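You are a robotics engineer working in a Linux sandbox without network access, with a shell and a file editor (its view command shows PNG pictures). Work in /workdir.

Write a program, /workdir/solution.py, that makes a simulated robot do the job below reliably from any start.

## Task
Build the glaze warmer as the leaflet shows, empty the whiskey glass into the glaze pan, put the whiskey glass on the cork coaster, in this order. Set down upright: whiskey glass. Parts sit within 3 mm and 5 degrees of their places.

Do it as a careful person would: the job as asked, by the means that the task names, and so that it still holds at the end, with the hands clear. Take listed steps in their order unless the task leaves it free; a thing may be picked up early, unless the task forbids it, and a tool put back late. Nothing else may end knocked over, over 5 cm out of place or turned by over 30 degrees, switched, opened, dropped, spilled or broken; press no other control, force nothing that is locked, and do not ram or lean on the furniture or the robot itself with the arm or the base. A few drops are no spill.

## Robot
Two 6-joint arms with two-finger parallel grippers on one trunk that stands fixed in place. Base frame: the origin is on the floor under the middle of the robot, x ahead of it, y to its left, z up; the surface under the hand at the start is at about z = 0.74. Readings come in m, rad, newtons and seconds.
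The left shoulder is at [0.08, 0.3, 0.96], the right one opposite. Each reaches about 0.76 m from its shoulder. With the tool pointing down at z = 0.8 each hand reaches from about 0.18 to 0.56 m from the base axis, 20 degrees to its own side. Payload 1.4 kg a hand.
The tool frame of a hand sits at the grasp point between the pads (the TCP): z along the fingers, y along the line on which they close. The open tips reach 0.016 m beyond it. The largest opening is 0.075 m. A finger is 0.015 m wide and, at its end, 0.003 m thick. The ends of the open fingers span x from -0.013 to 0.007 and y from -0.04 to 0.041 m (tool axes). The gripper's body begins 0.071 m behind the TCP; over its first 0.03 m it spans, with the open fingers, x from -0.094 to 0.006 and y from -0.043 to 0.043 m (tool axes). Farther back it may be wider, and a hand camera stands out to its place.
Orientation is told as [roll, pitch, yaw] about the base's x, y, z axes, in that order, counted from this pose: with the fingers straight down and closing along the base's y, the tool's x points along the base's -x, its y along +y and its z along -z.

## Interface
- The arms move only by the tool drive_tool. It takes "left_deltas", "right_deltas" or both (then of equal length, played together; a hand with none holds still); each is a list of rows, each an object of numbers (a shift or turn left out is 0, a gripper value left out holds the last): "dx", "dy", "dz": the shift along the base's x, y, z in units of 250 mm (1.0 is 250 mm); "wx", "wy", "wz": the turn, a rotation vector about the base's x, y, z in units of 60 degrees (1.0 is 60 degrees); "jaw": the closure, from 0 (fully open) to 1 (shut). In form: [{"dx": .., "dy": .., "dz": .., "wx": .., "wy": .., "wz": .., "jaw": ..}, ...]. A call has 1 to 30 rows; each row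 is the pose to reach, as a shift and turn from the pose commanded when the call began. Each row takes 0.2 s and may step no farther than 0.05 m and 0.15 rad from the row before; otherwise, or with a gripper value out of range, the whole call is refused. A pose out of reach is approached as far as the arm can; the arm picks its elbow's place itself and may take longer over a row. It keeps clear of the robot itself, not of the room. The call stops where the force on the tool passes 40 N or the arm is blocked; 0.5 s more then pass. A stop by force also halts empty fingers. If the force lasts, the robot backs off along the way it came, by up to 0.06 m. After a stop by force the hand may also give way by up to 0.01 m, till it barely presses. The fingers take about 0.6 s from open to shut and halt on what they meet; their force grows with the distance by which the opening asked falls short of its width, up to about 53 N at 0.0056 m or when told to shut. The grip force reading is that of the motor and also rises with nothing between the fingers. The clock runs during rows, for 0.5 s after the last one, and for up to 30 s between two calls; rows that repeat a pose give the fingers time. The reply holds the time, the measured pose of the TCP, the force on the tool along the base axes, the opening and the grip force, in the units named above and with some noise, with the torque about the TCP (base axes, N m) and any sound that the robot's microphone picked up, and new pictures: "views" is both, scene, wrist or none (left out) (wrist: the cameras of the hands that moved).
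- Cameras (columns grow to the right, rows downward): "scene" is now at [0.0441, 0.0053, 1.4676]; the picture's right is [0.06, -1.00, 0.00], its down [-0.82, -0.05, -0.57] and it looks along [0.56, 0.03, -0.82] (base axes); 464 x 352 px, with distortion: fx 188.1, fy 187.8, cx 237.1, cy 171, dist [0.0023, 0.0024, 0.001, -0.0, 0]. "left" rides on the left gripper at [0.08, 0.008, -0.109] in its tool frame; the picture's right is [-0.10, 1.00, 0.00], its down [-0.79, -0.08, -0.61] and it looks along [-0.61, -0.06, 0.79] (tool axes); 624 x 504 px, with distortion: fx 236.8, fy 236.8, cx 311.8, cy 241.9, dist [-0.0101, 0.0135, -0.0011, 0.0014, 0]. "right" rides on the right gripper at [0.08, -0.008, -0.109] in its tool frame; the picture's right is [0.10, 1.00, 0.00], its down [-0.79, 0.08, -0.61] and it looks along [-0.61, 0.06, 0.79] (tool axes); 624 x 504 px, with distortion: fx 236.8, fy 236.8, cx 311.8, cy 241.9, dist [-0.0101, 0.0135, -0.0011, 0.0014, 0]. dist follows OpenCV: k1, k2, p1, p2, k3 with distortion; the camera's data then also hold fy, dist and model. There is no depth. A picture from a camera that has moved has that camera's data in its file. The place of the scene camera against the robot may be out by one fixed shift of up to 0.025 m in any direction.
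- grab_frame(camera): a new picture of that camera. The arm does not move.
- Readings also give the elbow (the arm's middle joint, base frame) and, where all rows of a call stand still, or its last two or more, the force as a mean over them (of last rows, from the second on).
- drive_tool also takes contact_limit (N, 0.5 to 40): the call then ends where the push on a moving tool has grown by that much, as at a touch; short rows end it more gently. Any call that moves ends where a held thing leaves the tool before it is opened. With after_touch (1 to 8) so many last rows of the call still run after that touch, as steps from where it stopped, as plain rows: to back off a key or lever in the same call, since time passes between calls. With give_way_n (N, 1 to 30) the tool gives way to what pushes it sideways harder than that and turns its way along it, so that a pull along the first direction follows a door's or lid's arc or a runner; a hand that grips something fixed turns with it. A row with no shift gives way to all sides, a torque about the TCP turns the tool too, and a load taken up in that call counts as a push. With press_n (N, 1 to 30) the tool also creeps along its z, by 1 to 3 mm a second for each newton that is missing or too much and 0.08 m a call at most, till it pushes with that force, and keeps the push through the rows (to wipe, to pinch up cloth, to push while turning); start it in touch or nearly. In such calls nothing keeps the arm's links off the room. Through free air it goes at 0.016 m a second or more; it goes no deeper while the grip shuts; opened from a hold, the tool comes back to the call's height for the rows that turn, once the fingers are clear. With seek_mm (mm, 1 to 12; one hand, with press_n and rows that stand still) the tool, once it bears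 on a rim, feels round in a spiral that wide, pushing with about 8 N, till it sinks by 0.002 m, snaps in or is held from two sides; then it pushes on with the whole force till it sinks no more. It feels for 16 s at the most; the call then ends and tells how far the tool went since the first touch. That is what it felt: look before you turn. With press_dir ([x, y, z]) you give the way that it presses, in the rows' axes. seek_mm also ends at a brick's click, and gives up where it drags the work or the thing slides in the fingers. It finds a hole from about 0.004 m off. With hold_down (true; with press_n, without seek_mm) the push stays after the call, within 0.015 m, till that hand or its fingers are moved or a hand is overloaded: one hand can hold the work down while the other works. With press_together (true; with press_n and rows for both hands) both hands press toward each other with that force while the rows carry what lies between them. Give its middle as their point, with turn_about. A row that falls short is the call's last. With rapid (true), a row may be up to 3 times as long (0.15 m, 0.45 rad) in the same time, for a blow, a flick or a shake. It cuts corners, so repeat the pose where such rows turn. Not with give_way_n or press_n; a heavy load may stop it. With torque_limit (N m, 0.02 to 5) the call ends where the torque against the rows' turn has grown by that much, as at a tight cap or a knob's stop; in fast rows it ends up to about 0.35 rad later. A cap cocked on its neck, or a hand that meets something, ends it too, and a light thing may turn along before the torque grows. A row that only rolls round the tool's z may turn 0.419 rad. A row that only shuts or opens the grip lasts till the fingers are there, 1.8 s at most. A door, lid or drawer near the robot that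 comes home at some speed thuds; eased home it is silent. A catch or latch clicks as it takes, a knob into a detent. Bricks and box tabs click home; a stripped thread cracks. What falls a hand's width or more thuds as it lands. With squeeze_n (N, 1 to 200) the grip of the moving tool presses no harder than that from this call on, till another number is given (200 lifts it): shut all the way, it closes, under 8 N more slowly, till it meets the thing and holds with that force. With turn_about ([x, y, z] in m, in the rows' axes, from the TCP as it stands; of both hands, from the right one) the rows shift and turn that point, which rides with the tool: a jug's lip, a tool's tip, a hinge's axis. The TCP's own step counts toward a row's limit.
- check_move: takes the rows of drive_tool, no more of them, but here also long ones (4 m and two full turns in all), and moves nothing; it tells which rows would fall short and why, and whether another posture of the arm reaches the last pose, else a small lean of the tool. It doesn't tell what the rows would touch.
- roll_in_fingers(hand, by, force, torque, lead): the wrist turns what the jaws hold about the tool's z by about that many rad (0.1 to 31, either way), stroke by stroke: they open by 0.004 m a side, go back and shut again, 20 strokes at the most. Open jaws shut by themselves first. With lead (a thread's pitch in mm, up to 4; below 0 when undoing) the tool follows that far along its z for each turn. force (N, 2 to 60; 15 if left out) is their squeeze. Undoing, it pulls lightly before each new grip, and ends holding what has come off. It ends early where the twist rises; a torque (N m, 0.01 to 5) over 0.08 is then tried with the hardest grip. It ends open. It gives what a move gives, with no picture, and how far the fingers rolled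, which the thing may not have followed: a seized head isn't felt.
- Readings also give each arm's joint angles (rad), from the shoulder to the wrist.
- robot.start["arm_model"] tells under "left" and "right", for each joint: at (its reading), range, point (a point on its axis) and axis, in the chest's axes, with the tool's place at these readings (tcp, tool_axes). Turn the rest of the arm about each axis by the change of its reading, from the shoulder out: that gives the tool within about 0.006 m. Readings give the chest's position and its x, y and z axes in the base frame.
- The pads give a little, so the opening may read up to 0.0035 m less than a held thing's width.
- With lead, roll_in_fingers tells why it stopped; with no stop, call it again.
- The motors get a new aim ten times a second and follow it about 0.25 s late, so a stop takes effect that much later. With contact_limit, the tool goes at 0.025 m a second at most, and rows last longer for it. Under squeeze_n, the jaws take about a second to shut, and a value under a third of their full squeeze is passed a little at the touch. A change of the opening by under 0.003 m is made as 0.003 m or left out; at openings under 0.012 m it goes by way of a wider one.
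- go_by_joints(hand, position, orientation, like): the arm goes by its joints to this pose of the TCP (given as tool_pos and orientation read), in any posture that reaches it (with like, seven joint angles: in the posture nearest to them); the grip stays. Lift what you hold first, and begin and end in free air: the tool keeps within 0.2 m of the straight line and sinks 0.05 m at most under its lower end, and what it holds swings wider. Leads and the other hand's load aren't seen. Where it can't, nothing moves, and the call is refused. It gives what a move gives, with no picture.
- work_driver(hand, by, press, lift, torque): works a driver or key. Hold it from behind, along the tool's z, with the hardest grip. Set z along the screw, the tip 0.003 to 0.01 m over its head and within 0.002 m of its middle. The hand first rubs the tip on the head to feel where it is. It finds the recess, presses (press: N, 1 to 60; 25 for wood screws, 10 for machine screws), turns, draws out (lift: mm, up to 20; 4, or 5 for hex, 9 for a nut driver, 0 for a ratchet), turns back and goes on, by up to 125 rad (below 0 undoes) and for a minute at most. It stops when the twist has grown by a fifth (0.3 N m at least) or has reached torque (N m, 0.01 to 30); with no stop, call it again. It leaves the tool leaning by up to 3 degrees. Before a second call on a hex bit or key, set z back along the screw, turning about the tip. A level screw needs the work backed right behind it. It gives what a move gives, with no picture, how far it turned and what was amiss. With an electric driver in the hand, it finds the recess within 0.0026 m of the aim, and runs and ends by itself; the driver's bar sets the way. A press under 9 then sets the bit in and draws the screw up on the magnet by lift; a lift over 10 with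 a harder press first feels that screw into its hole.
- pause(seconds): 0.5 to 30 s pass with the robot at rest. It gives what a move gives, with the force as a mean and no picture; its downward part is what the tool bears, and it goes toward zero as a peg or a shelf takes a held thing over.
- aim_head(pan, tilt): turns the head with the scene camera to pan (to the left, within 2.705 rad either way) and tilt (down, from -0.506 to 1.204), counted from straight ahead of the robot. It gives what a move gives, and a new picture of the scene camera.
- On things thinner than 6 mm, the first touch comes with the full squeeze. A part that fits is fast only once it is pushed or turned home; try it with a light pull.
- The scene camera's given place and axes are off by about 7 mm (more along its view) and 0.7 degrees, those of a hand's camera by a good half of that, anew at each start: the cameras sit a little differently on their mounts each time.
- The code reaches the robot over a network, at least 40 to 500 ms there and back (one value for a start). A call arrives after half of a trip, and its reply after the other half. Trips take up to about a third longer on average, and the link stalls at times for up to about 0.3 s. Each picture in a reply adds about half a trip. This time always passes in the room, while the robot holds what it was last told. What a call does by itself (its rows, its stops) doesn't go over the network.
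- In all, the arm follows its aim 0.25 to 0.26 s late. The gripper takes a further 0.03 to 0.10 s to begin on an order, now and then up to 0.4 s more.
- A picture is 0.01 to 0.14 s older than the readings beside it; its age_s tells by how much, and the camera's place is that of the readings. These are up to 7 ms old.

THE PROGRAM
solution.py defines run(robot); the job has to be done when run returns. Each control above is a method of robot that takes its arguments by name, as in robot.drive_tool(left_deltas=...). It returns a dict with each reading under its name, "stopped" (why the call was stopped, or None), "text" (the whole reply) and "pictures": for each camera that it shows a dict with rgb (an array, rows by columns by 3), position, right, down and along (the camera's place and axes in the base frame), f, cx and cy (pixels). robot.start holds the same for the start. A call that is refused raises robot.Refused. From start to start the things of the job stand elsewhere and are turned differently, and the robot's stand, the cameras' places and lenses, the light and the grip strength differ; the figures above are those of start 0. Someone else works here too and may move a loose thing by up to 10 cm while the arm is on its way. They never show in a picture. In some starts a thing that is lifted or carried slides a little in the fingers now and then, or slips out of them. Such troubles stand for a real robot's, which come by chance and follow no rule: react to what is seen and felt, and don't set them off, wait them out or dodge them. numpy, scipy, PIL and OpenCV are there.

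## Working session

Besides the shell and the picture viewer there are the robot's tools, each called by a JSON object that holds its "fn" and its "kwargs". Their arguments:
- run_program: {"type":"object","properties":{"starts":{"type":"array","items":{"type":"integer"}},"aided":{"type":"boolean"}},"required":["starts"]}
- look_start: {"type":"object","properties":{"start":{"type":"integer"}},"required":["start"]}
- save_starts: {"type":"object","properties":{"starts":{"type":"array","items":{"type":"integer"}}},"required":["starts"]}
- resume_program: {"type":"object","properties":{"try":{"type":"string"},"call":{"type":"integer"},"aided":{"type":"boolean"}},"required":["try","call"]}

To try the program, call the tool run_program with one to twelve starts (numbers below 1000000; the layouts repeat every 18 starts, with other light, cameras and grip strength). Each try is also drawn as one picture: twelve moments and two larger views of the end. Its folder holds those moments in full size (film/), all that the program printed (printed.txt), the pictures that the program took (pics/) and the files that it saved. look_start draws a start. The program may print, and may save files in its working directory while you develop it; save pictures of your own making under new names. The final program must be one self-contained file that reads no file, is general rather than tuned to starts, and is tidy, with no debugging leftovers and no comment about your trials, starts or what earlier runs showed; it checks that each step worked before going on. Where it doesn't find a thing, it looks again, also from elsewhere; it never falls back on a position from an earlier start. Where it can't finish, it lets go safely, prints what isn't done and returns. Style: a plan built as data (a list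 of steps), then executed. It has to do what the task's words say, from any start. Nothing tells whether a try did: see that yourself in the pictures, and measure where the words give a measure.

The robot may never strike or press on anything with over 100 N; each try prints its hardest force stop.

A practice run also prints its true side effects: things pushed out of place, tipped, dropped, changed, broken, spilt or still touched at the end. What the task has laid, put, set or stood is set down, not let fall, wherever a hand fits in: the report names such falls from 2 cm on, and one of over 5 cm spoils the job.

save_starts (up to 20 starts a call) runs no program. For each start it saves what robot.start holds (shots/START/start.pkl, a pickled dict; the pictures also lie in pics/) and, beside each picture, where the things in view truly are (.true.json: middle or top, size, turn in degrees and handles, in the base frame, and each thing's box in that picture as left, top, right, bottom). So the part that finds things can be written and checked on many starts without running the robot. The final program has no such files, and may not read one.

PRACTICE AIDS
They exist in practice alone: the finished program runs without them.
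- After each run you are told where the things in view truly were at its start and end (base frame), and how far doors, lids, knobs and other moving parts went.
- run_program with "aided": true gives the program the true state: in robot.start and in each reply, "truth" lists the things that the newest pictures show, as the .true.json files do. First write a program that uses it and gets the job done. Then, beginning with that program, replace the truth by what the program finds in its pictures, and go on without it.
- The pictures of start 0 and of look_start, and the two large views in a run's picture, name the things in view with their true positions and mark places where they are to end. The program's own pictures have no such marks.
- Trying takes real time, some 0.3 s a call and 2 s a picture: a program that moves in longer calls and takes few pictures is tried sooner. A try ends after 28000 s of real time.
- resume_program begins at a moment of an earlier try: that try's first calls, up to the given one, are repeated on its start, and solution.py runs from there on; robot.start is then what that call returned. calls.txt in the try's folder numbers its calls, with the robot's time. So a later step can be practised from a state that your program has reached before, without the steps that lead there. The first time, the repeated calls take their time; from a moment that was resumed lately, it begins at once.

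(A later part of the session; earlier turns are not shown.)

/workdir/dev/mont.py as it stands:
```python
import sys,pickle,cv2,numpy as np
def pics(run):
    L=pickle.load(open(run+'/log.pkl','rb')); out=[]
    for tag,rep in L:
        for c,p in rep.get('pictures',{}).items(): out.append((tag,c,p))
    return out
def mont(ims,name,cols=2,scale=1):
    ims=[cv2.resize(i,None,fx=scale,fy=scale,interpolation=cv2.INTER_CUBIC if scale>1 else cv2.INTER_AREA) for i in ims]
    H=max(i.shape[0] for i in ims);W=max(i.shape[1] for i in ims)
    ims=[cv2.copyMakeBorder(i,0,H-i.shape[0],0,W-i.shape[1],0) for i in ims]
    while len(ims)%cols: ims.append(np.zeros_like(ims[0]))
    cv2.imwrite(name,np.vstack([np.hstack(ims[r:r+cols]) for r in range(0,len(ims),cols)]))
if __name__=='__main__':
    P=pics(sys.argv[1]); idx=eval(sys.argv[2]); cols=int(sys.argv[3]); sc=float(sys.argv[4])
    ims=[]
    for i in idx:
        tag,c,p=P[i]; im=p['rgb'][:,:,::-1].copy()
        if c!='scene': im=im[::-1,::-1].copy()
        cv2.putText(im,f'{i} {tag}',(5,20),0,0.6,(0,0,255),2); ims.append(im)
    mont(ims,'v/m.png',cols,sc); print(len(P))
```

```bash
cd /workdir && ls runs/009_start4 && cat runs/009_start4/dbg.txt | cut -c1-220 && cat dev/show.py dev/t.py
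```

```text
calls.txt
dbg.txt
film
film.png
log.pkl
pics
printed.txt
solution.py
[5]   fit camera share 0.83 of 202 (1.6 -1.7 -0.2 mm, -0.0 -0.9 0.4 deg) sd (1.0 1.4 0.5 mm, 0.2 0.2 0.1 deg)
[7]   fit camera share 0.91 of 220 (0.1 0.3 -1.2 mm, 0.2 0.4 -0.1 deg) sd (1.0 1.4 0.7 mm, 0.1 0.1 0.1 deg)
[9]   fit camera share 0.87 of 187 (0.2 0.7 1.0 mm, 0.1 -0.2 -0.3 deg) sd (1.1 1.0 1.2 mm, 0.2 0.2 0.1 deg)
[12]   fit camera share 0.99 of 229 (5.2 -2.0 2.7 mm, 0.9 0.3 0.7 deg) sd (0.7 0.8 0.4 mm, 0.1 0.1 0.1 deg)
[14]   fit camera share 0.88 of 210 (-0.1 0.2 -0.5 mm, 0.4 -0.1 0.3 deg) sd (1.3 0.5 0.6 mm, 0.1 0.2 0.1 deg)
[14] ===== can right 0.6662328682828058
[17]   fit camera share 0.96 of 113 (2.9 -3.0 -2.7 mm, -0.7 0.0 -0.0 deg) sd (0.9 1.2 0.8 mm, 0.1 0.1 0.2 deg)
[17]   fit can share 0.69 of 61 (0.3 0.3 -0.0 mm, -0.1 -0.1 0.0 deg) sd (0.4 0.6 0.3 mm, 0.4 0.4 0.0 deg)
[25]   fit camera share 0.92 of 98 (-0.6 0.2 0.0 mm, -0.0 -0.0 0.0 deg) sd (0.9 1.2 0.7 mm, 0.1 0.1 0.2 deg)
[25]   fit can share 0.68 of 39 (-0.1 -0.4 -0.0 mm, 0.5 -0.5 0.0 deg) sd (0.6 1.2 0.3 mm, 0.5 0.4 0.7 deg)
[25] opening 0.055 26.1 [ 0.2  1.  -0.9]
[27]   fit camera share 0.89 of 104 (-2.6 1.2 -1.8 mm, -0.0 0.2 0.1 deg) sd (0.4 0.4 0.5 mm, 0.1 0.1 0.2 deg)
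[27]   fit can share 0.81 of 38 (-1.0 -1.4 0.3 mm, -1.0 1.1 -0.0 deg) sd (0.7 0.8 0.2 mm, 0.4 0.4 0.7 deg)
[27] hover (-3.2 3.0 43.6 mm, -0.7 0.7 -0.1 deg)
[28] moved (0.9 0.3 20.2 mm, 0.1 0.4 -0.1 deg)
[29]  settle (0.1 0.3 18.9 mm, 0.2 0.1 0.1 deg)
[30]  settle (-1.3 -1.1 17.2 mm, 0.1 0.2 0.1 deg)
[31]  settle (-1.1 -0.7 17.4 mm, 0.0 0.2 0.1 deg)
[32]   fit camera share 0.69 of 99 (-0.1 -0.2 -0.3 mm, -0.1 0.0 -0.1 deg) sd (0.2 0.2 0.4 mm, 0.1 0.1 0.1 deg)
[32]   fit can share 0.84 of 36 (-0.8 -1.5 0.2 mm, -0.0 0.3 -0.0 deg) sd (0.7 0.9 0.2 mm, 0.4 0.4 0.7 deg)
[32] hover (-1.9 -2.5 17.1 mm, -0.1 0.5 0.0 deg)
[33] moved (2.0 -0.1 19.0 mm, 0.1 -0.6 0.1 deg)
[34]  settle (1.0 -1.5 12.9 mm, -0.1 -0.1 -0.3 deg)
[35]  settle (-0.3 0.7 13.0 mm, -0.2 -0.1 -0.1 deg)
[36]  settle (-1.7 0.2 11.7 mm, -0.2 0.3 0.0 deg)
[37]   fit camera share 0.79 of 105 (0.4 -0.6 -0.1 mm, -0.0 0.1 -0.0 deg) sd (0.2 0.2 0.3 mm, 0.1 0.1 0.1 deg)
[37]   fit can share 0.82 of 38 (-0.4 -0.8 0.1 mm, -0.0 0.1 -0.0 deg) sd (0.5 0.9 0.2 mm, 0.4 0.4 0.7 deg)
[37] hover (-1.5 -1.5 11.9 mm, -0.2 0.5 -0.0 deg) [-1.2  0.2 -1.5]
[41]  settle (0.6 -0.9 13.2 mm, 0.1 0.0 -0.2 deg)
[42] down (0.2 1.7 9.1 mm, 0.4 -0.2 -0.2 deg) [-2.9 -2.   5.1]
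[43] seek (-0.4 -3.6 3.4 mm, 6.5 -1.6 3.0 deg) [-3.2 -2.8  6.5] None ["right joints allow a turn about the tool's z of: [2.443, -1.571]", 'the right tool went since the first touch: [-0.0026, -0.0051, -0.0047]']
[44]   fit camera share 0.74 of 102 (-1.0 2.2 1.0 mm, 0.2 0.1 0.0 deg) sd (0.2 0.3 0.2 mm, 0.1 0.1 0.1 deg)
[44]   fit can share 0.78 of 38 (0.9 0.8 0.4 mm, 3.3 -2.2 -0.2 deg) sd (0.5 1.0 0.2 mm, 0.4 0.4 0.7 deg)
[44] seated (-0.5 -0.7 5.2 mm, 10.0 -3.7 3.0 deg) [-3.7 -2.1  8.5]
[47]   fit camera share 0.81 of 105 (-0.3 -0.6 -1.1 mm, -0.2 -0.1 -0.0 deg) sd (0.2 0.2 0.4 mm, 0.1 0.1 0.1 deg)
[47]   fit can share 0.31 of 61 (6.0 16.4 4.6 mm, -0.3 0.1 -0.0 deg) sd (0.9 1.0 0.5 mm, 0.5 0.5 2.0 deg)
[47] left at (8.1 5.4 0.7 mm, 6.7 -4.5 2.1 deg)
[47]    truth fuel can [0.504, -0.084, 0.783] 81.0 12 [0.757, 0.81]
[47]    truth warmer base [0.502, -0.085, 0.76] -90.0 0 [0.752, 0.769]
[47] ===== far frame right 0.15763653488922852
[50]   fit camera share 0.92 of 166 (0.8 -1.0 2.3 mm, 0.0 -0.2 0.1 deg) sd (0.4 0.6 0.5 mm, 0.1 0.1 0.1 deg)
[50]   fit far frame share 0.85 of 65 (0.0 1.6 -0.3 mm, 0.3 0.0 -0.2 deg) sd (0.3 0.5 0.6 mm, 0.3 0.3 0.2 deg)
[58]   fit camera share 0.92 of 151 (0.6 -0.5 -0.2 mm, 0.0 -0.0 0.1 deg) sd (0.3 0.7 0.5 mm, 0.1 0.1 0.1 deg)
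[58]   fit far frame share 0.67 of 55 (1.0 -0.2 0.6 mm, -0.8 0.4 -0.6 deg) sd (0.3 0.4 0.5 mm, 0.4 0.3 0.3 deg)
[58] opening 0.0077 54.3 [-0.6  0.6 -3.5]
[61]   fit camera share 0.93 of 103 (-1.3 -0.9 -3.0 mm, 0.0 0.1 0.1 deg) sd (0.4 0.5 0.5 mm, 0.1 0.1 0.1 deg)
[61]   fit far frame share 0.79 of 55 (-1.2 -0.5 0.0 mm, -0.4 -1.5 -0.1 deg) sd (0.5 0.2 0.7 mm, 0.2 0.5 0.2 deg)
[61] hover (-5.1 -6.3 34.1 mm, -2.6 0.9 0.2 deg)
[62] moved (-2.2 -1.2 14.7 mm, -0.6 0.1 -0.1 deg)
[63]  settle (-1.6 0.0 16.2 mm, -0.2 0.1 -0.1 deg)
[64]  settle (-0.1 -1.0 17.8 mm, -0.2 0.1 -0.1 deg)
[65]  settle (-0.7 0.0 17.8 mm, 0.1 0.3 -0.0 deg)
[66]   fit camera share 0.92 of 84 (-0.6 1.0 -0.4 mm, -0.0 0.0 0.1 deg) sd (0.5 0.4 0.4 mm, 0.1 0.1 0.1 deg)
[66]   fit far frame share 0.78 of 57 (0.6 -0.2 1.4 mm, 0.0 -2.7 -0.2 deg) sd (0.5 0.2 0.9 mm, 0.2 0.4 0.2 deg)
[66] hover (-0.6 0.8 19.0 mm, 0.1 -2.4 -0.2 deg)
[67] moved (2.5 2.1 18.9 mm, 0.4 -1.0 -0.0 deg)
[68]  settle (1.0 0.9 15.7 mm, 0.4 -0.3 -0.1 deg)
[69]  settle (1.1 1.0 13.9 mm, 0.2 -0.3 0.1 deg)
[70]  settle (1.4 0.7 14.2 mm, 0.2 -0.3 0.2 deg)
[71]   fit camera share 0.93 of 82 (-0.3 0.3 0.2 mm, 0.0 -0.0 0.0 deg) sd (0.4 0.4 0.4 mm, 0.1 0.1 0.1 deg)
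[71]   fit far frame share 0.80 of 57 (0.0 -0.1 0.4 mm, -0.1 -0.3 -0.0 deg) sd (0.5 0.2 0.6 mm, 0.2 0.3 0.2 deg)
[71] hover (1.2 0.9 14.9 mm, 0.1 -0.6 0.2 deg) [-0.7 -0.5 -1.3]
[75]  settle (2.7 1.3 13.8 mm, 0.3 -0.8 -0.1 deg)
[76] down (6.5 3.3 12.4 mm, 0.8 -1.6 0.1 deg) [-2.5 -0.5  4.7]
[77] seek (6.6 5.0 13.5 mm, 1.5 -2.7 1.3 deg) [ 1.5 -0.1  4.9] None ["right joints allow a turn about the tool's z of: [1.571, -2.618]", 'the right tool went since the first touch: [0.0002, -0.0003, 0.0005]']
[78]   fit camera share 0.85 of 84 (1.2 -1.0 1.7 mm, -0.0 -0.1 -0.1 deg) sd (0.4 0.4 0.5 mm, 0.1 0.1 0.1 deg)
[78]   fit far frame share 0.79 of 59 (1.5 0.1 -0.5 mm, 0.1 -2.3 0.0 deg) sd (0.5 0.2 0.7 mm, 0.2 0.4 0.2 deg)
[78] seated (8.9 4.4 14.6 mm, 1.6 -5.1 1.3 deg) [ 0.4 -0.4  3.8]
[81]   fit camera share 0.93 of 104 (-0.8 -0.8 -2.0 mm, 0.0 -0.0 0.0 deg) sd (0.3 0.5 0.4 mm, 0.1 0.1 0.1 deg)
[81]   fit far frame share 0.60 of 107 (11.8 6.5 1.4 mm, 0.0 0.2 0.7 deg) sd (0.6 0.2 0.6 mm, 0.2 0.4 0.2 deg)
[81] left at (12.7 5.9 5.0 mm, 0.5 -3.0 2.1 deg)
[81]    truth side frame [0.308, -0.265, 0.797] 0.0 0 [0.757, 0.837]
[81]    truth side frame [0.509, -0.02, 0.809] -88.0 0 [0.769, 0.849]
[81]    truth warmer base [0.502, -0.085, 0.76] -90.0 0 [0.752, 0.769]
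[81] ===== near frame right 0.15763653488922852
[84]   fit camera share 0.91 of 175 (0.2 0.0 1.7 mm, 0.1 -0.1 0.1 deg) sd (0.4 0.6 0.5 mm, 0.1 0.1 0.1 deg)
[84]   fit near frame share 0.85 of 66 (-0.1 1.2 -0.1 mm, 0.3 0.1 -0.1 deg) sd (0.3 0.4 0.6 mm, 0.3 0.3 0.2 deg)
[90]   fit camera share 0.89 of 142 (0.1 -0.5 0.3 mm, 0.0 -0.1 0.0 deg) sd (0.3 0.6 0.4 mm, 0.1 0.1 0.1 deg)
[90]   fit near frame share 0.56 of 57 (0.2 1.1 0.3 mm, 0.2 0.9 -0.3 deg) sd (0.4 0.5 0.5 mm, 0.3 0.3 0.3 deg)
[90] opening 0.0077 53.7 [ 0.4 -0.1 -3.2]
[93]   fit camera share 0.80 of 76 (-0.8 1.0 -1.1 mm, 0.1 -0.0 -0.1 deg) sd (0.3 0.5 0.5 mm, 0.2 0.1 0.1 deg)
[93]   fit near frame share 0.57 of 57 (-0.5 -0.1 0.7 mm, -0.1 -0.3 -0.0 deg) sd (0.4 0.3 0.5 mm, 0.3 0.3 0.3 deg)
[93] hover (-5.6 -3.0 35.8 mm, -1.6 1.6 0.2 deg)
[94] moved (-1.6 0.2 19.3 mm, -0.4 0.3 -0.2 deg)
[95]  settle (-1.3 0.5 17.6 mm, -0.2 0.2 0.1 deg)
[96]  settle (-0.7 -0.6 17.1 mm, 0.1 0.1 0.1 deg)
[97]  settle (-1.0 -1.0 17.4 mm, -0.0 0.1 0.0 deg)
[98]   fit camera share 0.85 of 67 (-0.7 1.2 -0.2 mm, -0.0 0.0 0.1 deg) sd (0.3 0.5 0.4 mm, 0.1 0.1 0.1 deg)
[98]   fit near frame share 0.58 of 57 (-0.4 -0.1 0.7 mm, -0.0 -0.3 -0.1 deg) sd (0.4 0.3 0.4 mm, 0.3 0.3 0.3 deg)
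[98] hover (-2.2 0.3 18.0 mm, -0.0 -0.1 0.0 deg)
[99] moved (0.6 0.9 15.5 mm, 0.1 -0.2 0.0 deg)
[100]  settle (2.3 0.9 14.2 mm, 0.2 -0.6 -0.0 deg)
[101]  settle (-0.2 -0.3 11.6 mm, -0.0 -0.1 -0.0 deg)
[102]  settle (-0.4 -0.3 10.3 mm, 0.2 0.3 -0.0 deg)
[103]   fit camera share 0.76 of 77 (-0.0 0.3 -0.3 mm, 0.0 -0.1 0.1 deg) sd (0.2 0.4 0.4 mm, 0.1 0.1 0.1 deg)
[103]   fit near frame share 0.59 of 58 (0.3 0.0 1.1 mm, 0.1 -1.3 -0.1 deg) sd (0.5 0.3 0.5 mm, 0.3 0.3 0.2 deg)
[103] hover (0.4 0.1 11.4 mm, 0.3 -1.0 -0.1 deg) [ 0.8  0.  -2.8]
[104]  settle (-0.1 -0.1 12.0 mm, -0.0 0.1 -0.0 deg)
[105] down (3.4 -0.1 3.0 mm, 0.1 -0.5 -0.0 deg) [ 0.3  1.4 -0.6]
[106] seek (4.2 -1.2 2.7 mm, 0.1 0.5 -0.8 deg) [-7.7 -0.7  8.9] None ["right joints allow a turn about the tool's z of: [1.745, -2.443]", 'the right tool went since the first touch: [0.0012, -0.0001, 0.0009]']
[107]   fit camera share 0.78 of 68 (-0.9 1.1 1.3 mm, 0.1 -0.0 0.0 deg) sd (0.2 0.4 0.4 mm, 0.1 0.1 0.1 deg)
[107]   fit near frame share 0.64 of 55 (-0.1 -0.4 1.7 mm, -0.3 -1.5 -0.3 deg) sd (0.4 0.3 0.6 mm, 0.3 0.3 0.2 deg)
[107] seated (3.3 -0.4 5.8 mm, -0.2 -1.0 -1.1 deg) [-7.5 -0.5  8.9]
[110]   fit camera share 0.74 of 77 (0.1 -0.0 -0.8 mm, -0.0 -0.0 0.0 deg) sd (0.4 0.5 0.5 mm, 0.1 0.1 0.1 deg)
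[110]   fit near frame share 0.57 of 103 (-13.1 -1.5 -1.6 mm, -1.0 -0.4 1.2 deg) sd (1.0 0.2 0.6 mm, 0.2 0.4 0.2 deg)
[110] left at (8.2 0.3 5.8 mm, 0.1 -4.8 -0.4 deg)
[110]    truth side frame [0.503, -0.145, 0.8] -90.0 0 [0.76, 0.84]
[110]    truth side frame [0.509, -0.02, 0.809] -88.0 0 [0.769, 0.849]
[110]    truth warmer base [0.502, -0.085, 0.76] -90.0 0 [0.752, 0.769]
[110] ===== plate right 0.7520495222188641
[113]   fit camera share 0.75 of 118 (0.8 0.4 -0.3 mm, 0.1 -0.2 0.0 deg) sd (0.9 0.9 0.6 mm, 0.1 0.1 0.2 deg)
[113]   fit plate share 0.80 of 154 (0.6 0.9 -0.5 mm, 0.3 0.3 0.1 deg) sd (0.1 0.2 0.1 mm, 0.1 0.1 0.1 deg)
[121]   fit camera share 0.98 of 38 (0.4 0.1 -1.3 mm, 0.0 -0.0 0.0 deg) sd (1.3 1.3 0.6 mm, 0.1 0.2 0.2 deg)
[121]   fit plate share 0.72 of 127 (0.0 1.2 0.9 mm, -0.2 -0.2 -0.2 deg) sd (0.3 0.4 0.1 mm, 0.1 0.1 0.3 deg)
[121] opening 0.0368 54.0 [ 0.6 -0.1 -4.6]
[123]   fit camera share 0.86 of 58 (-1.4 -2.6 -0.4 mm, -0.1 0.2 -0.1 deg) sd (0.4 0.8 0.7 mm, 0.2 0.1 0.1 deg)
[123]   fit plate share 0.78 of 129 (0.5 0.7 -0.3 mm, -0.1 -0.2 -0.2 deg) sd (0.3 0.4 0.1 mm, 0.1 0.1 0.3 deg)
[123] hover (-1.7 -9.8 37.5 mm, -2.0 0.9 -1.0 deg)
[124] moved (1.0 -2.4 19.1 mm, -0.6 -0.4 -0.4 deg)
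[125]  settle (-0.6 0.7 18.1 mm, 0.2 -0.0 0.1 deg)
[126]  settle (0.5 -1.2 18.0 mm, 0.2 0.0 -0.0 deg)
[127]  settle (-1.0 0.5 18.9 mm, -0.0 0.4 0.1 deg)
[128]   fit camera share 0.87 of 45 (-0.1 -0.2 0.1 mm, -0.0 0.2 -0.1 deg) sd (0.3 1.2 0.6 mm, 0.2 0.1 0.1 deg)
[128]   fit plate share 0.74 of 129 (0.0 0.2 -0.1 mm, -0.0 -0.0 0.0 deg) sd (0.3 0.4 0.1 mm, 0.1 0.1 0.3 deg)
[128] hover (-1.0 0.6 18.8 mm, -0.0 0.5 0.1 deg)
[129] moved (1.6 3.0 18.1 mm, 0.5 -0.4 0.4 deg)
[130]  settle (2.2 3.6 16.7 mm, 1.3 -0.7 0.4 deg)
[131]  settle (2.0 3.9 16.8 mm, 1.3 -0.7 0.4 deg)
[132]  settle (1.9 3.1 16.2 mm, 1.0 -0.6 0.2 deg)
[133]   fit camera share 0.92 of 44 (0.0 0.1 0.4 mm, 0.0 0.1 0.0 deg) sd (0.3 1.2 0.4 mm, 0.2 0.1 0.1 deg)
[133]   fit plate share 0.79 of 130 (0.2 -0.3 -0.2 mm, 0.4 0.1 -0.1 deg) sd (0.2 0.4 0.1 mm, 0.1 0.1 0.3 deg)
[133] hover (2.1 2.9 16.4 mm, 1.4 -0.4 0.1 deg) [-0.5 -0.5 -1.2]
[137]  settle (2.1 -0.9 13.1 mm, -0.2 -0.5 -0.0 deg)
[138] down (1.8 1.4 9.3 mm, 0.2 -0.7 0.1 deg) [-3.5 -0.2  3. ]
[139] seek (3.0 -1.2 9.4 mm, 0.1 -0.2 0.2 deg) [-3.3  0.2  2.1] None ["right joints allow a turn about the tool's z of: [3.316, -0.873]", 'the right tool went since the first touch: [0.0006, -0.0017, 0.0004]']
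[140]   fit camera share 0.76 of 53 (-0.5 -0.0 1.0 mm, -0.0 -0.0 0.0 deg) sd (0.3 1.4 0.4 mm, 0.2 0.1 0.1 deg)
[140]   fit plate share 0.89 of 128 (0.1 0.1 -1.3 mm, 7.9 1.0 0.3 deg) sd (0.2 0.3 0.1 mm, 0.1 0.1 0.2 deg)
[140] seated (2.7 -1.2 9.1 mm, 8.1 0.8 0.5 deg) [-3.7 -0.3  2.1]
[143]   fit camera share 0.95 of 22 (0.1 -0.2 -0.1 mm, -0.0 0.0 0.0 deg) sd (0.5 1.4 0.8 mm, 0.1 0.1 0.1 deg)
[143]   fit plate share 0.79 of 164 (-2.3 2.5 5.9 mm, 1.4 -0.3 -0.4 deg) sd (0.1 0.2 0.1 mm, 0.1 0.1 0.1 deg)
[143] left at (2.2 -1.0 8.7 mm, 8.3 0.3 0.1 deg)
[143]    truth top plate [0.504, -0.086, 0.846] -90.0 8 [0.83, 0.863]
[143]    truth warmer base [0.503, -0.085, 0.76] -90.0 0 [0.752, 0.769]
[143] ===== pan left 0.148132949335216
[147]   fit camera share 0.60 of 83 (-2.4 -0.1 0.9 mm, -0.0 0.1 -0.2 deg) sd (0.8 1.0 0.8 mm, 0.2 0.2 0.1 deg)
[147]   fit pan share 0.81 of 100 (2.6 1.5 -0.7 mm, 0.2 0.2 0.2 deg) sd (0.6 0.4 0.5 mm, 0.3 0.2 0.2 deg)
[155]   fit camera share 0.62 of 85 (-2.7 0.7 0.1 mm, 0.0 0.1 -0.2 deg) sd (0.8 0.9 0.8 mm, 0.2 0.2 0.1 deg)
[155]   fit pan share 0.12 of 52 (-0.6 -0.0 -0.9 mm, 0.0 -1.6 0.2 deg) sd (1.7 0.8 1.6 mm, 0.6 0.9 0.4 deg)
[155] opening 0.0172 54.0 [-0.6 -0.5 -3.8]
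[157]   fit camera share 0.81 of 155 (0.1 2.8 2.5 mm, 0.8 -0.1 0.4 deg) sd (1.0 0.7 0.6 mm, 0.1 0.1 0.1 deg)
[157]   fit pan share 0.10 of 54 (-0.2 -0.2 0.2 mm, 0.3 0.1 0.2 deg) sd (1.6 1.4 1.9 mm, 1.2 1.6 0.4 deg)
[157] hover (26.8 50.1 79.9 mm, 3.6 -3.6 5.0 deg)
[158] moved (18.3 27.2 32.0 mm, 3.3 -1.8 1.7 deg)
[159]  settle (15.4 23.7 32.5 mm, 2.6 -2.4 2.0 deg)
[160]  settle (13.8 20.7 32.4 mm, 2.5 -2.6 1.8 deg)
[161]  settle (13.1 10.5 32.7 mm, 1.2 -2.7 1.2 deg)
[162]   fit camera share 0.76 of 156 (0.7 1.1 1.4 mm, 0.3 -0.1 0.1 deg) sd (0.8 0.8 0.5 mm, 0.1 0.1 0.1 deg)
[162]   fit pan share 0.11 of 55 (-0.2 -0.3 0.4 mm, 1.1 0.8 0.4 deg) sd (1.6 1.5 1.8 mm, 0.7 0.7 0.5 deg)
[162] hover (14.3 12.6 33.4 mm, 1.5 -2.8 1.3 deg)
[163] moved (14.7 7.2 33.8 mm, 0.6 -2.8 1.1 deg)
[164]  settle (14.6 5.8 32.0 mm, 0.1 -2.8 1.3 deg)
[165]  settle (13.7 4.3 26.9 mm, 0.1 -2.0 1.0 deg)
[166]  settle (21.0 26.4 30.7 mm, 3.9 -3.9 2.4 deg)
[167]   fit camera share 0.73 of 153 (-1.8 -0.1 -0.4 mm, -0.1 0.1 -0.1 deg) sd (0.8 0.9 0.5 mm, 0.1 0.1 0.1 deg)
[167]   fit pan share 0.15 of 55 (-0.0 -0.5 1.1 mm, 0.7 0.5 0.3 deg) sd (1.2 1.4 1.1 mm, 0.6 0.5 0.4 deg)
[167] hover (19.2 25.7 30.5 mm, 3.6 -3.7 2.5 deg) [-0.4  1.9  3.6]
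[171]  settle (15.8 12.1 28.4 mm, 1.4 -2.8 1.3 deg)
[172] down (19.4 31.6 26.9 mm, 5.0 -3.8 2.7 deg) [-1.   1.9  1.3]
[173] seek (20.3 30.1 26.8 mm, 4.0 -3.1 3.1 deg) [-3.4  4.   6.3] None ["left joints allow a turn about the tool's z of: [1.92, -2.094]", 'the left tool went since the first touch: [0.001, -0.0007, 0.0001]']
[174]   fit camera share 0.73 of 154 (-0.2 0.4 0.5 mm, -0.0 0.0 0.0 deg) sd (0.8 0.8 0.5 mm, 0.1 0.1 0.1 deg)
[174]   fit pan share 0.15 of 60 (0.1 -0.5 0.5 mm, 0.7 0.4 0.4 deg) sd (1.4 1.3 1.8 mm, 0.7 0.7 0.4 deg)
[174] seated (20.0 30.3 27.4 mm, 4.0 -3.1 3.1 deg) [-1.1  2.9  5.8]
[177]   fit camera share 0.84 of 147 (-1.0 -0.5 -0.1 mm, -0.1 0.1 -0.1 deg) sd (0.8 0.7 0.5 mm, 0.1 0.1 0.1 deg)
[177]   fit pan share 0.12 of 90 (0.1 0.2 -0.0 mm, -0.1 -0.1 0.9 deg) sd (1.2 1.4 0.9 mm, 0.5 0.5 0.4 deg)
[177] left at (19.3 17.1 31.8 mm, 2.2 -3.8 2.9 deg)
[177]    truth glaze pan [0.384, 0.121, 0.794] 142.0 0 [0.752, 0.837]
[177]    truth warmer base [0.503, -0.086, 0.76] -90.0 0 [0.752, 0.769]
# python3 dev/show.py RUN "[calls]" [zoomsize] : overlays of the last fit made at each call
exec(open('/workdir/dev/t.py').read())
L,N=load(sys.argv[1]);ims=[];calls=eval(sys.argv[2]);z=float(sys.argv[3]) if len(sys.argv)>3 else 0
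for c in calls:
    rep=L[c][2];cam,p=list(rep['pictures'].items())[0];sh=Shot(p);ns=[n for n in N if n[0]==c]
    if not ns: im=np.ascontiguousarray(p['rgb'][::(1 if cam=='scene' else -1),::(1 if cam=='scene' else -1),::-1])
    else:
        _,mover,sh.pose,cov,P,names=ns[-1];sh.covered=np.unpackbits(cov)[:sh.covered.size].reshape(sh.covered.shape)
        th={k:Thing(k,SHAPES[k](),v) for k,v in P.items() if v is not None and k in SHAPES};sel=[th[k] for k in {*names,'base'} if k in th]
        im=zoom(sh,sel,th[mover if mover in th else 'base'].position+UP*.02,z,list(th.values()),out=600) if z else overlay(sh,sel,list(th.values()),1)
    cv2.putText(im,str(c),(5,20),0,.6,(0,0,255),2);ims.append(im)
mont(ims,'/workdir/v/m.png',min(3,len(ims)),1)
import sys,glob,pickle,json,time,types
sys.path.insert(0,'/workdir/dev')
from mont import *
for f in sorted(glob.glob('/workdir/src/*.py')): exec(compile(open(f).read(),f,'exec'))
np.set_printoptions(precision=4,suppress=True,linewidth=170)
def truth(s):
    T={}
    for o in json.load(open(f'/workdir/shots/{s%18}/pics/000_scene.true.json'))['things']:
        n=o['name'];c=np.array(o['centre']);y=o['yaw']*DEG;foot=np.r_[c[:2],o['foot_top_z'][0]]
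        if n=='glaze pan': T['pan']=upright(np.r_[c[:2]-.0455*np.array([np.cos(y),np.sin(y)]),.752],y)
        elif n=='side frame': T['frame2' if 'frame1' in T else 'frame1']=upright(np.r_[c[:2],.766],np.pi/2)
        elif n=='white prep board': T['board']=upright(np.r_[c[:2],.752]);T['rack']=upright(np.r_[c[:2]+[-.11,-.18],.752],np.pi/2)
        elif n!='glaze warmer leaflet': T[n.split()[-1]]=upright(foot)
    return T
def things(s):
    return {n:Thing(n,globals()[n.strip('12')+'_shape'](),T) for n,T in truth(s).items()}
def overlay(shot,ths,scenery=(),sc=1.5,flip=True):
    im=np.clip(shot.image,0,255).astype(np.uint8)[:,:,::-1].copy();im[shot.covered>0]//=2
    im=cv2.resize(im,None,fx=sc,fy=sc,interpolation=cv2.INTER_CUBIC);e=shot.visible_edges(ths,scenery)
    if len(e):
        px,nr=shot.normals(e,e[:,AT]);off,cl=nearest_edges(shot.contrast_across(e,px,nr,2),2)
        for p,o,c in zip((px+.5)*sc-.5,off,cl): cv2.circle(im,tuple((p*16).astype(int)),18,(0,255,0) if c>.4 and abs(o)<1 else (255,0,255),-1,cv2.LINE_AA,4)
    return im[::-1,::-1].copy() if flip else im
def load(run): return pickle.load(open(glob.glob(f'/workdir/runs/{run}')[0]+'/log.pkl','rb'))
def survey(s):
    L,N=load(f'008_start{s}');P=[p for n,k,r in L[1:] for c,p in r.get('pictures',{}).items() if c!='scene']
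    shots=[]
    for p,(T,cov) in zip(P,N[0][0]):
        sh=Shot(p);sh.pose=T;sh.covered=cov;shots.append(sh)
    b=Bench();b.lay_kit(N[0][1]);W=N[0][1]@inverse(truth(s)['board'])
    return b,shots,{n:W@T for n,T in truth(s).items()}
def zoom(sh,ths,point,size,scenery=(),out=400):
    p=sh.project(np.asarray(point,float));w=size*237/norm(sh.eye-point);sc=out/w
    M=np.array([[-sc,0,out/2+sc*p[0]],[0,-sc,out/2+sc*p[1]]])
    im=cv2.warpAffine(np.clip(sh.image,0,255).astype(np.uint8)[:,:,::-1],M,(out,out),flags=cv2.INTER_CUBIC)
    e=sh.visible_edges(ths,scenery) if ths else []
    if len(e):
        px,nr=sh.normals(e,e[:,AT]);off,cl=nearest_edges(sh.contrast_across(e,px,nr,2),2)
        for q,o,c in zip(px@M[:,:2].T+M[:,2],off,cl): cv2.circle(im,tuple((q*16).astype(int)),22,(0,255,0) if c>.4 and abs(o)<1 else (255,0,255),-1,cv2.LINE_AA,4)
    return im
```

View /workdir/runs/009_start4/film.png

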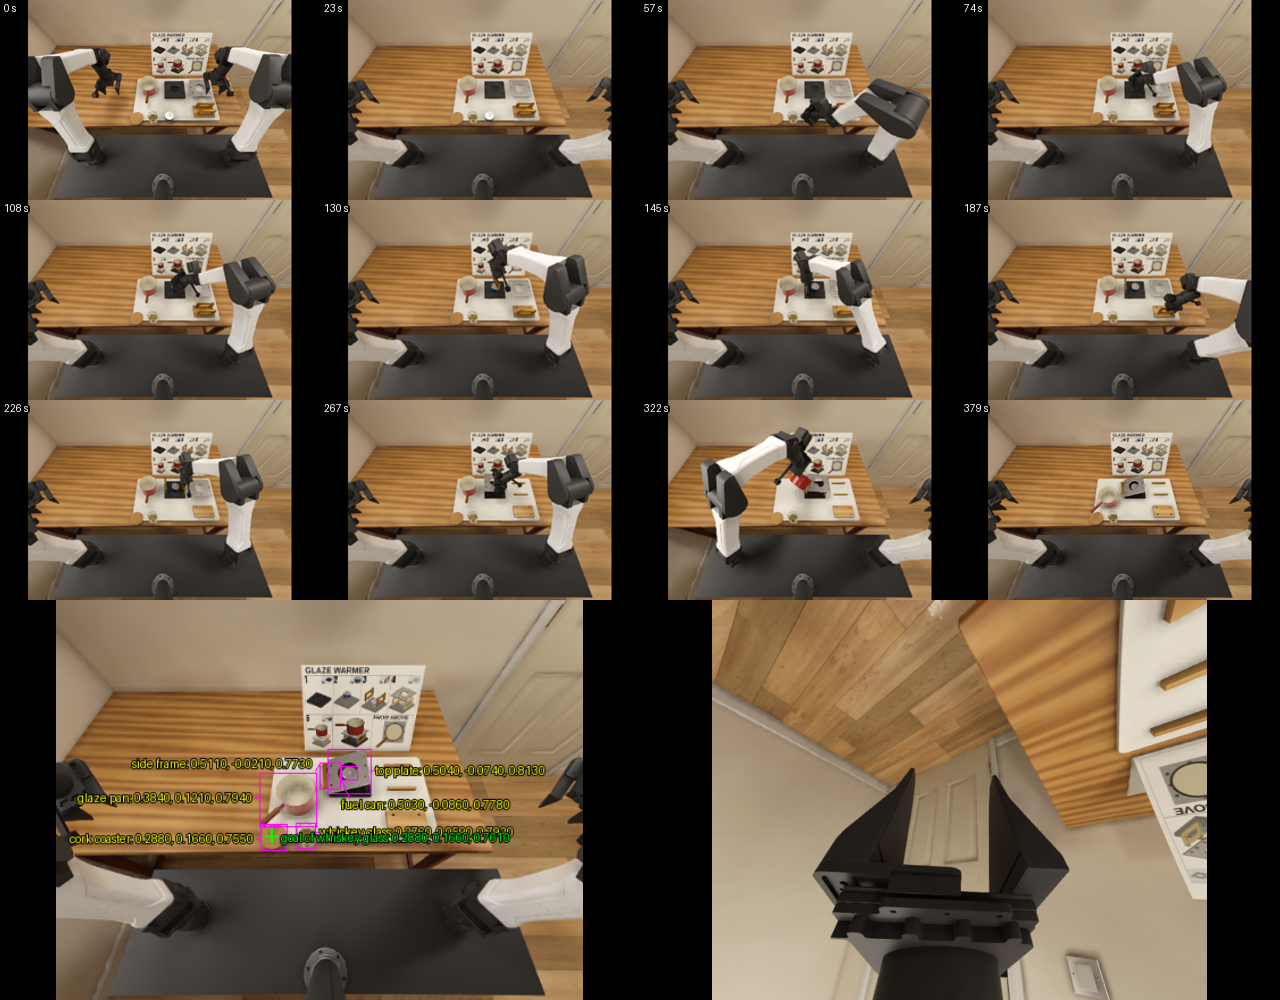

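```bash
cd /workdir && export OMP_NUM_THREADS=1 OPENBLAS_NUM_THREADS=1 && python3 dev/show.py 009_start4 "[37,44,71,78,103,133,147,155,157]" && cat runs/009_start4/printed.txt | tail -30
```

```text
   [158] STOPPED stopped in row 10 (left hand): the force on the tool passed its limit at 40 N (the readings are from after the stop); the commanded pose is now the measured one
   [166] STOPPED stopped in row 5 (left hand): the arm was blocked; the commanded pose is now the measured one
   [172] STOPPED stopped in row 13 (left hand): the arm was blocked; the commanded pose is now the measured one
calls 178 sim time 378.4 cpu 27.3
```

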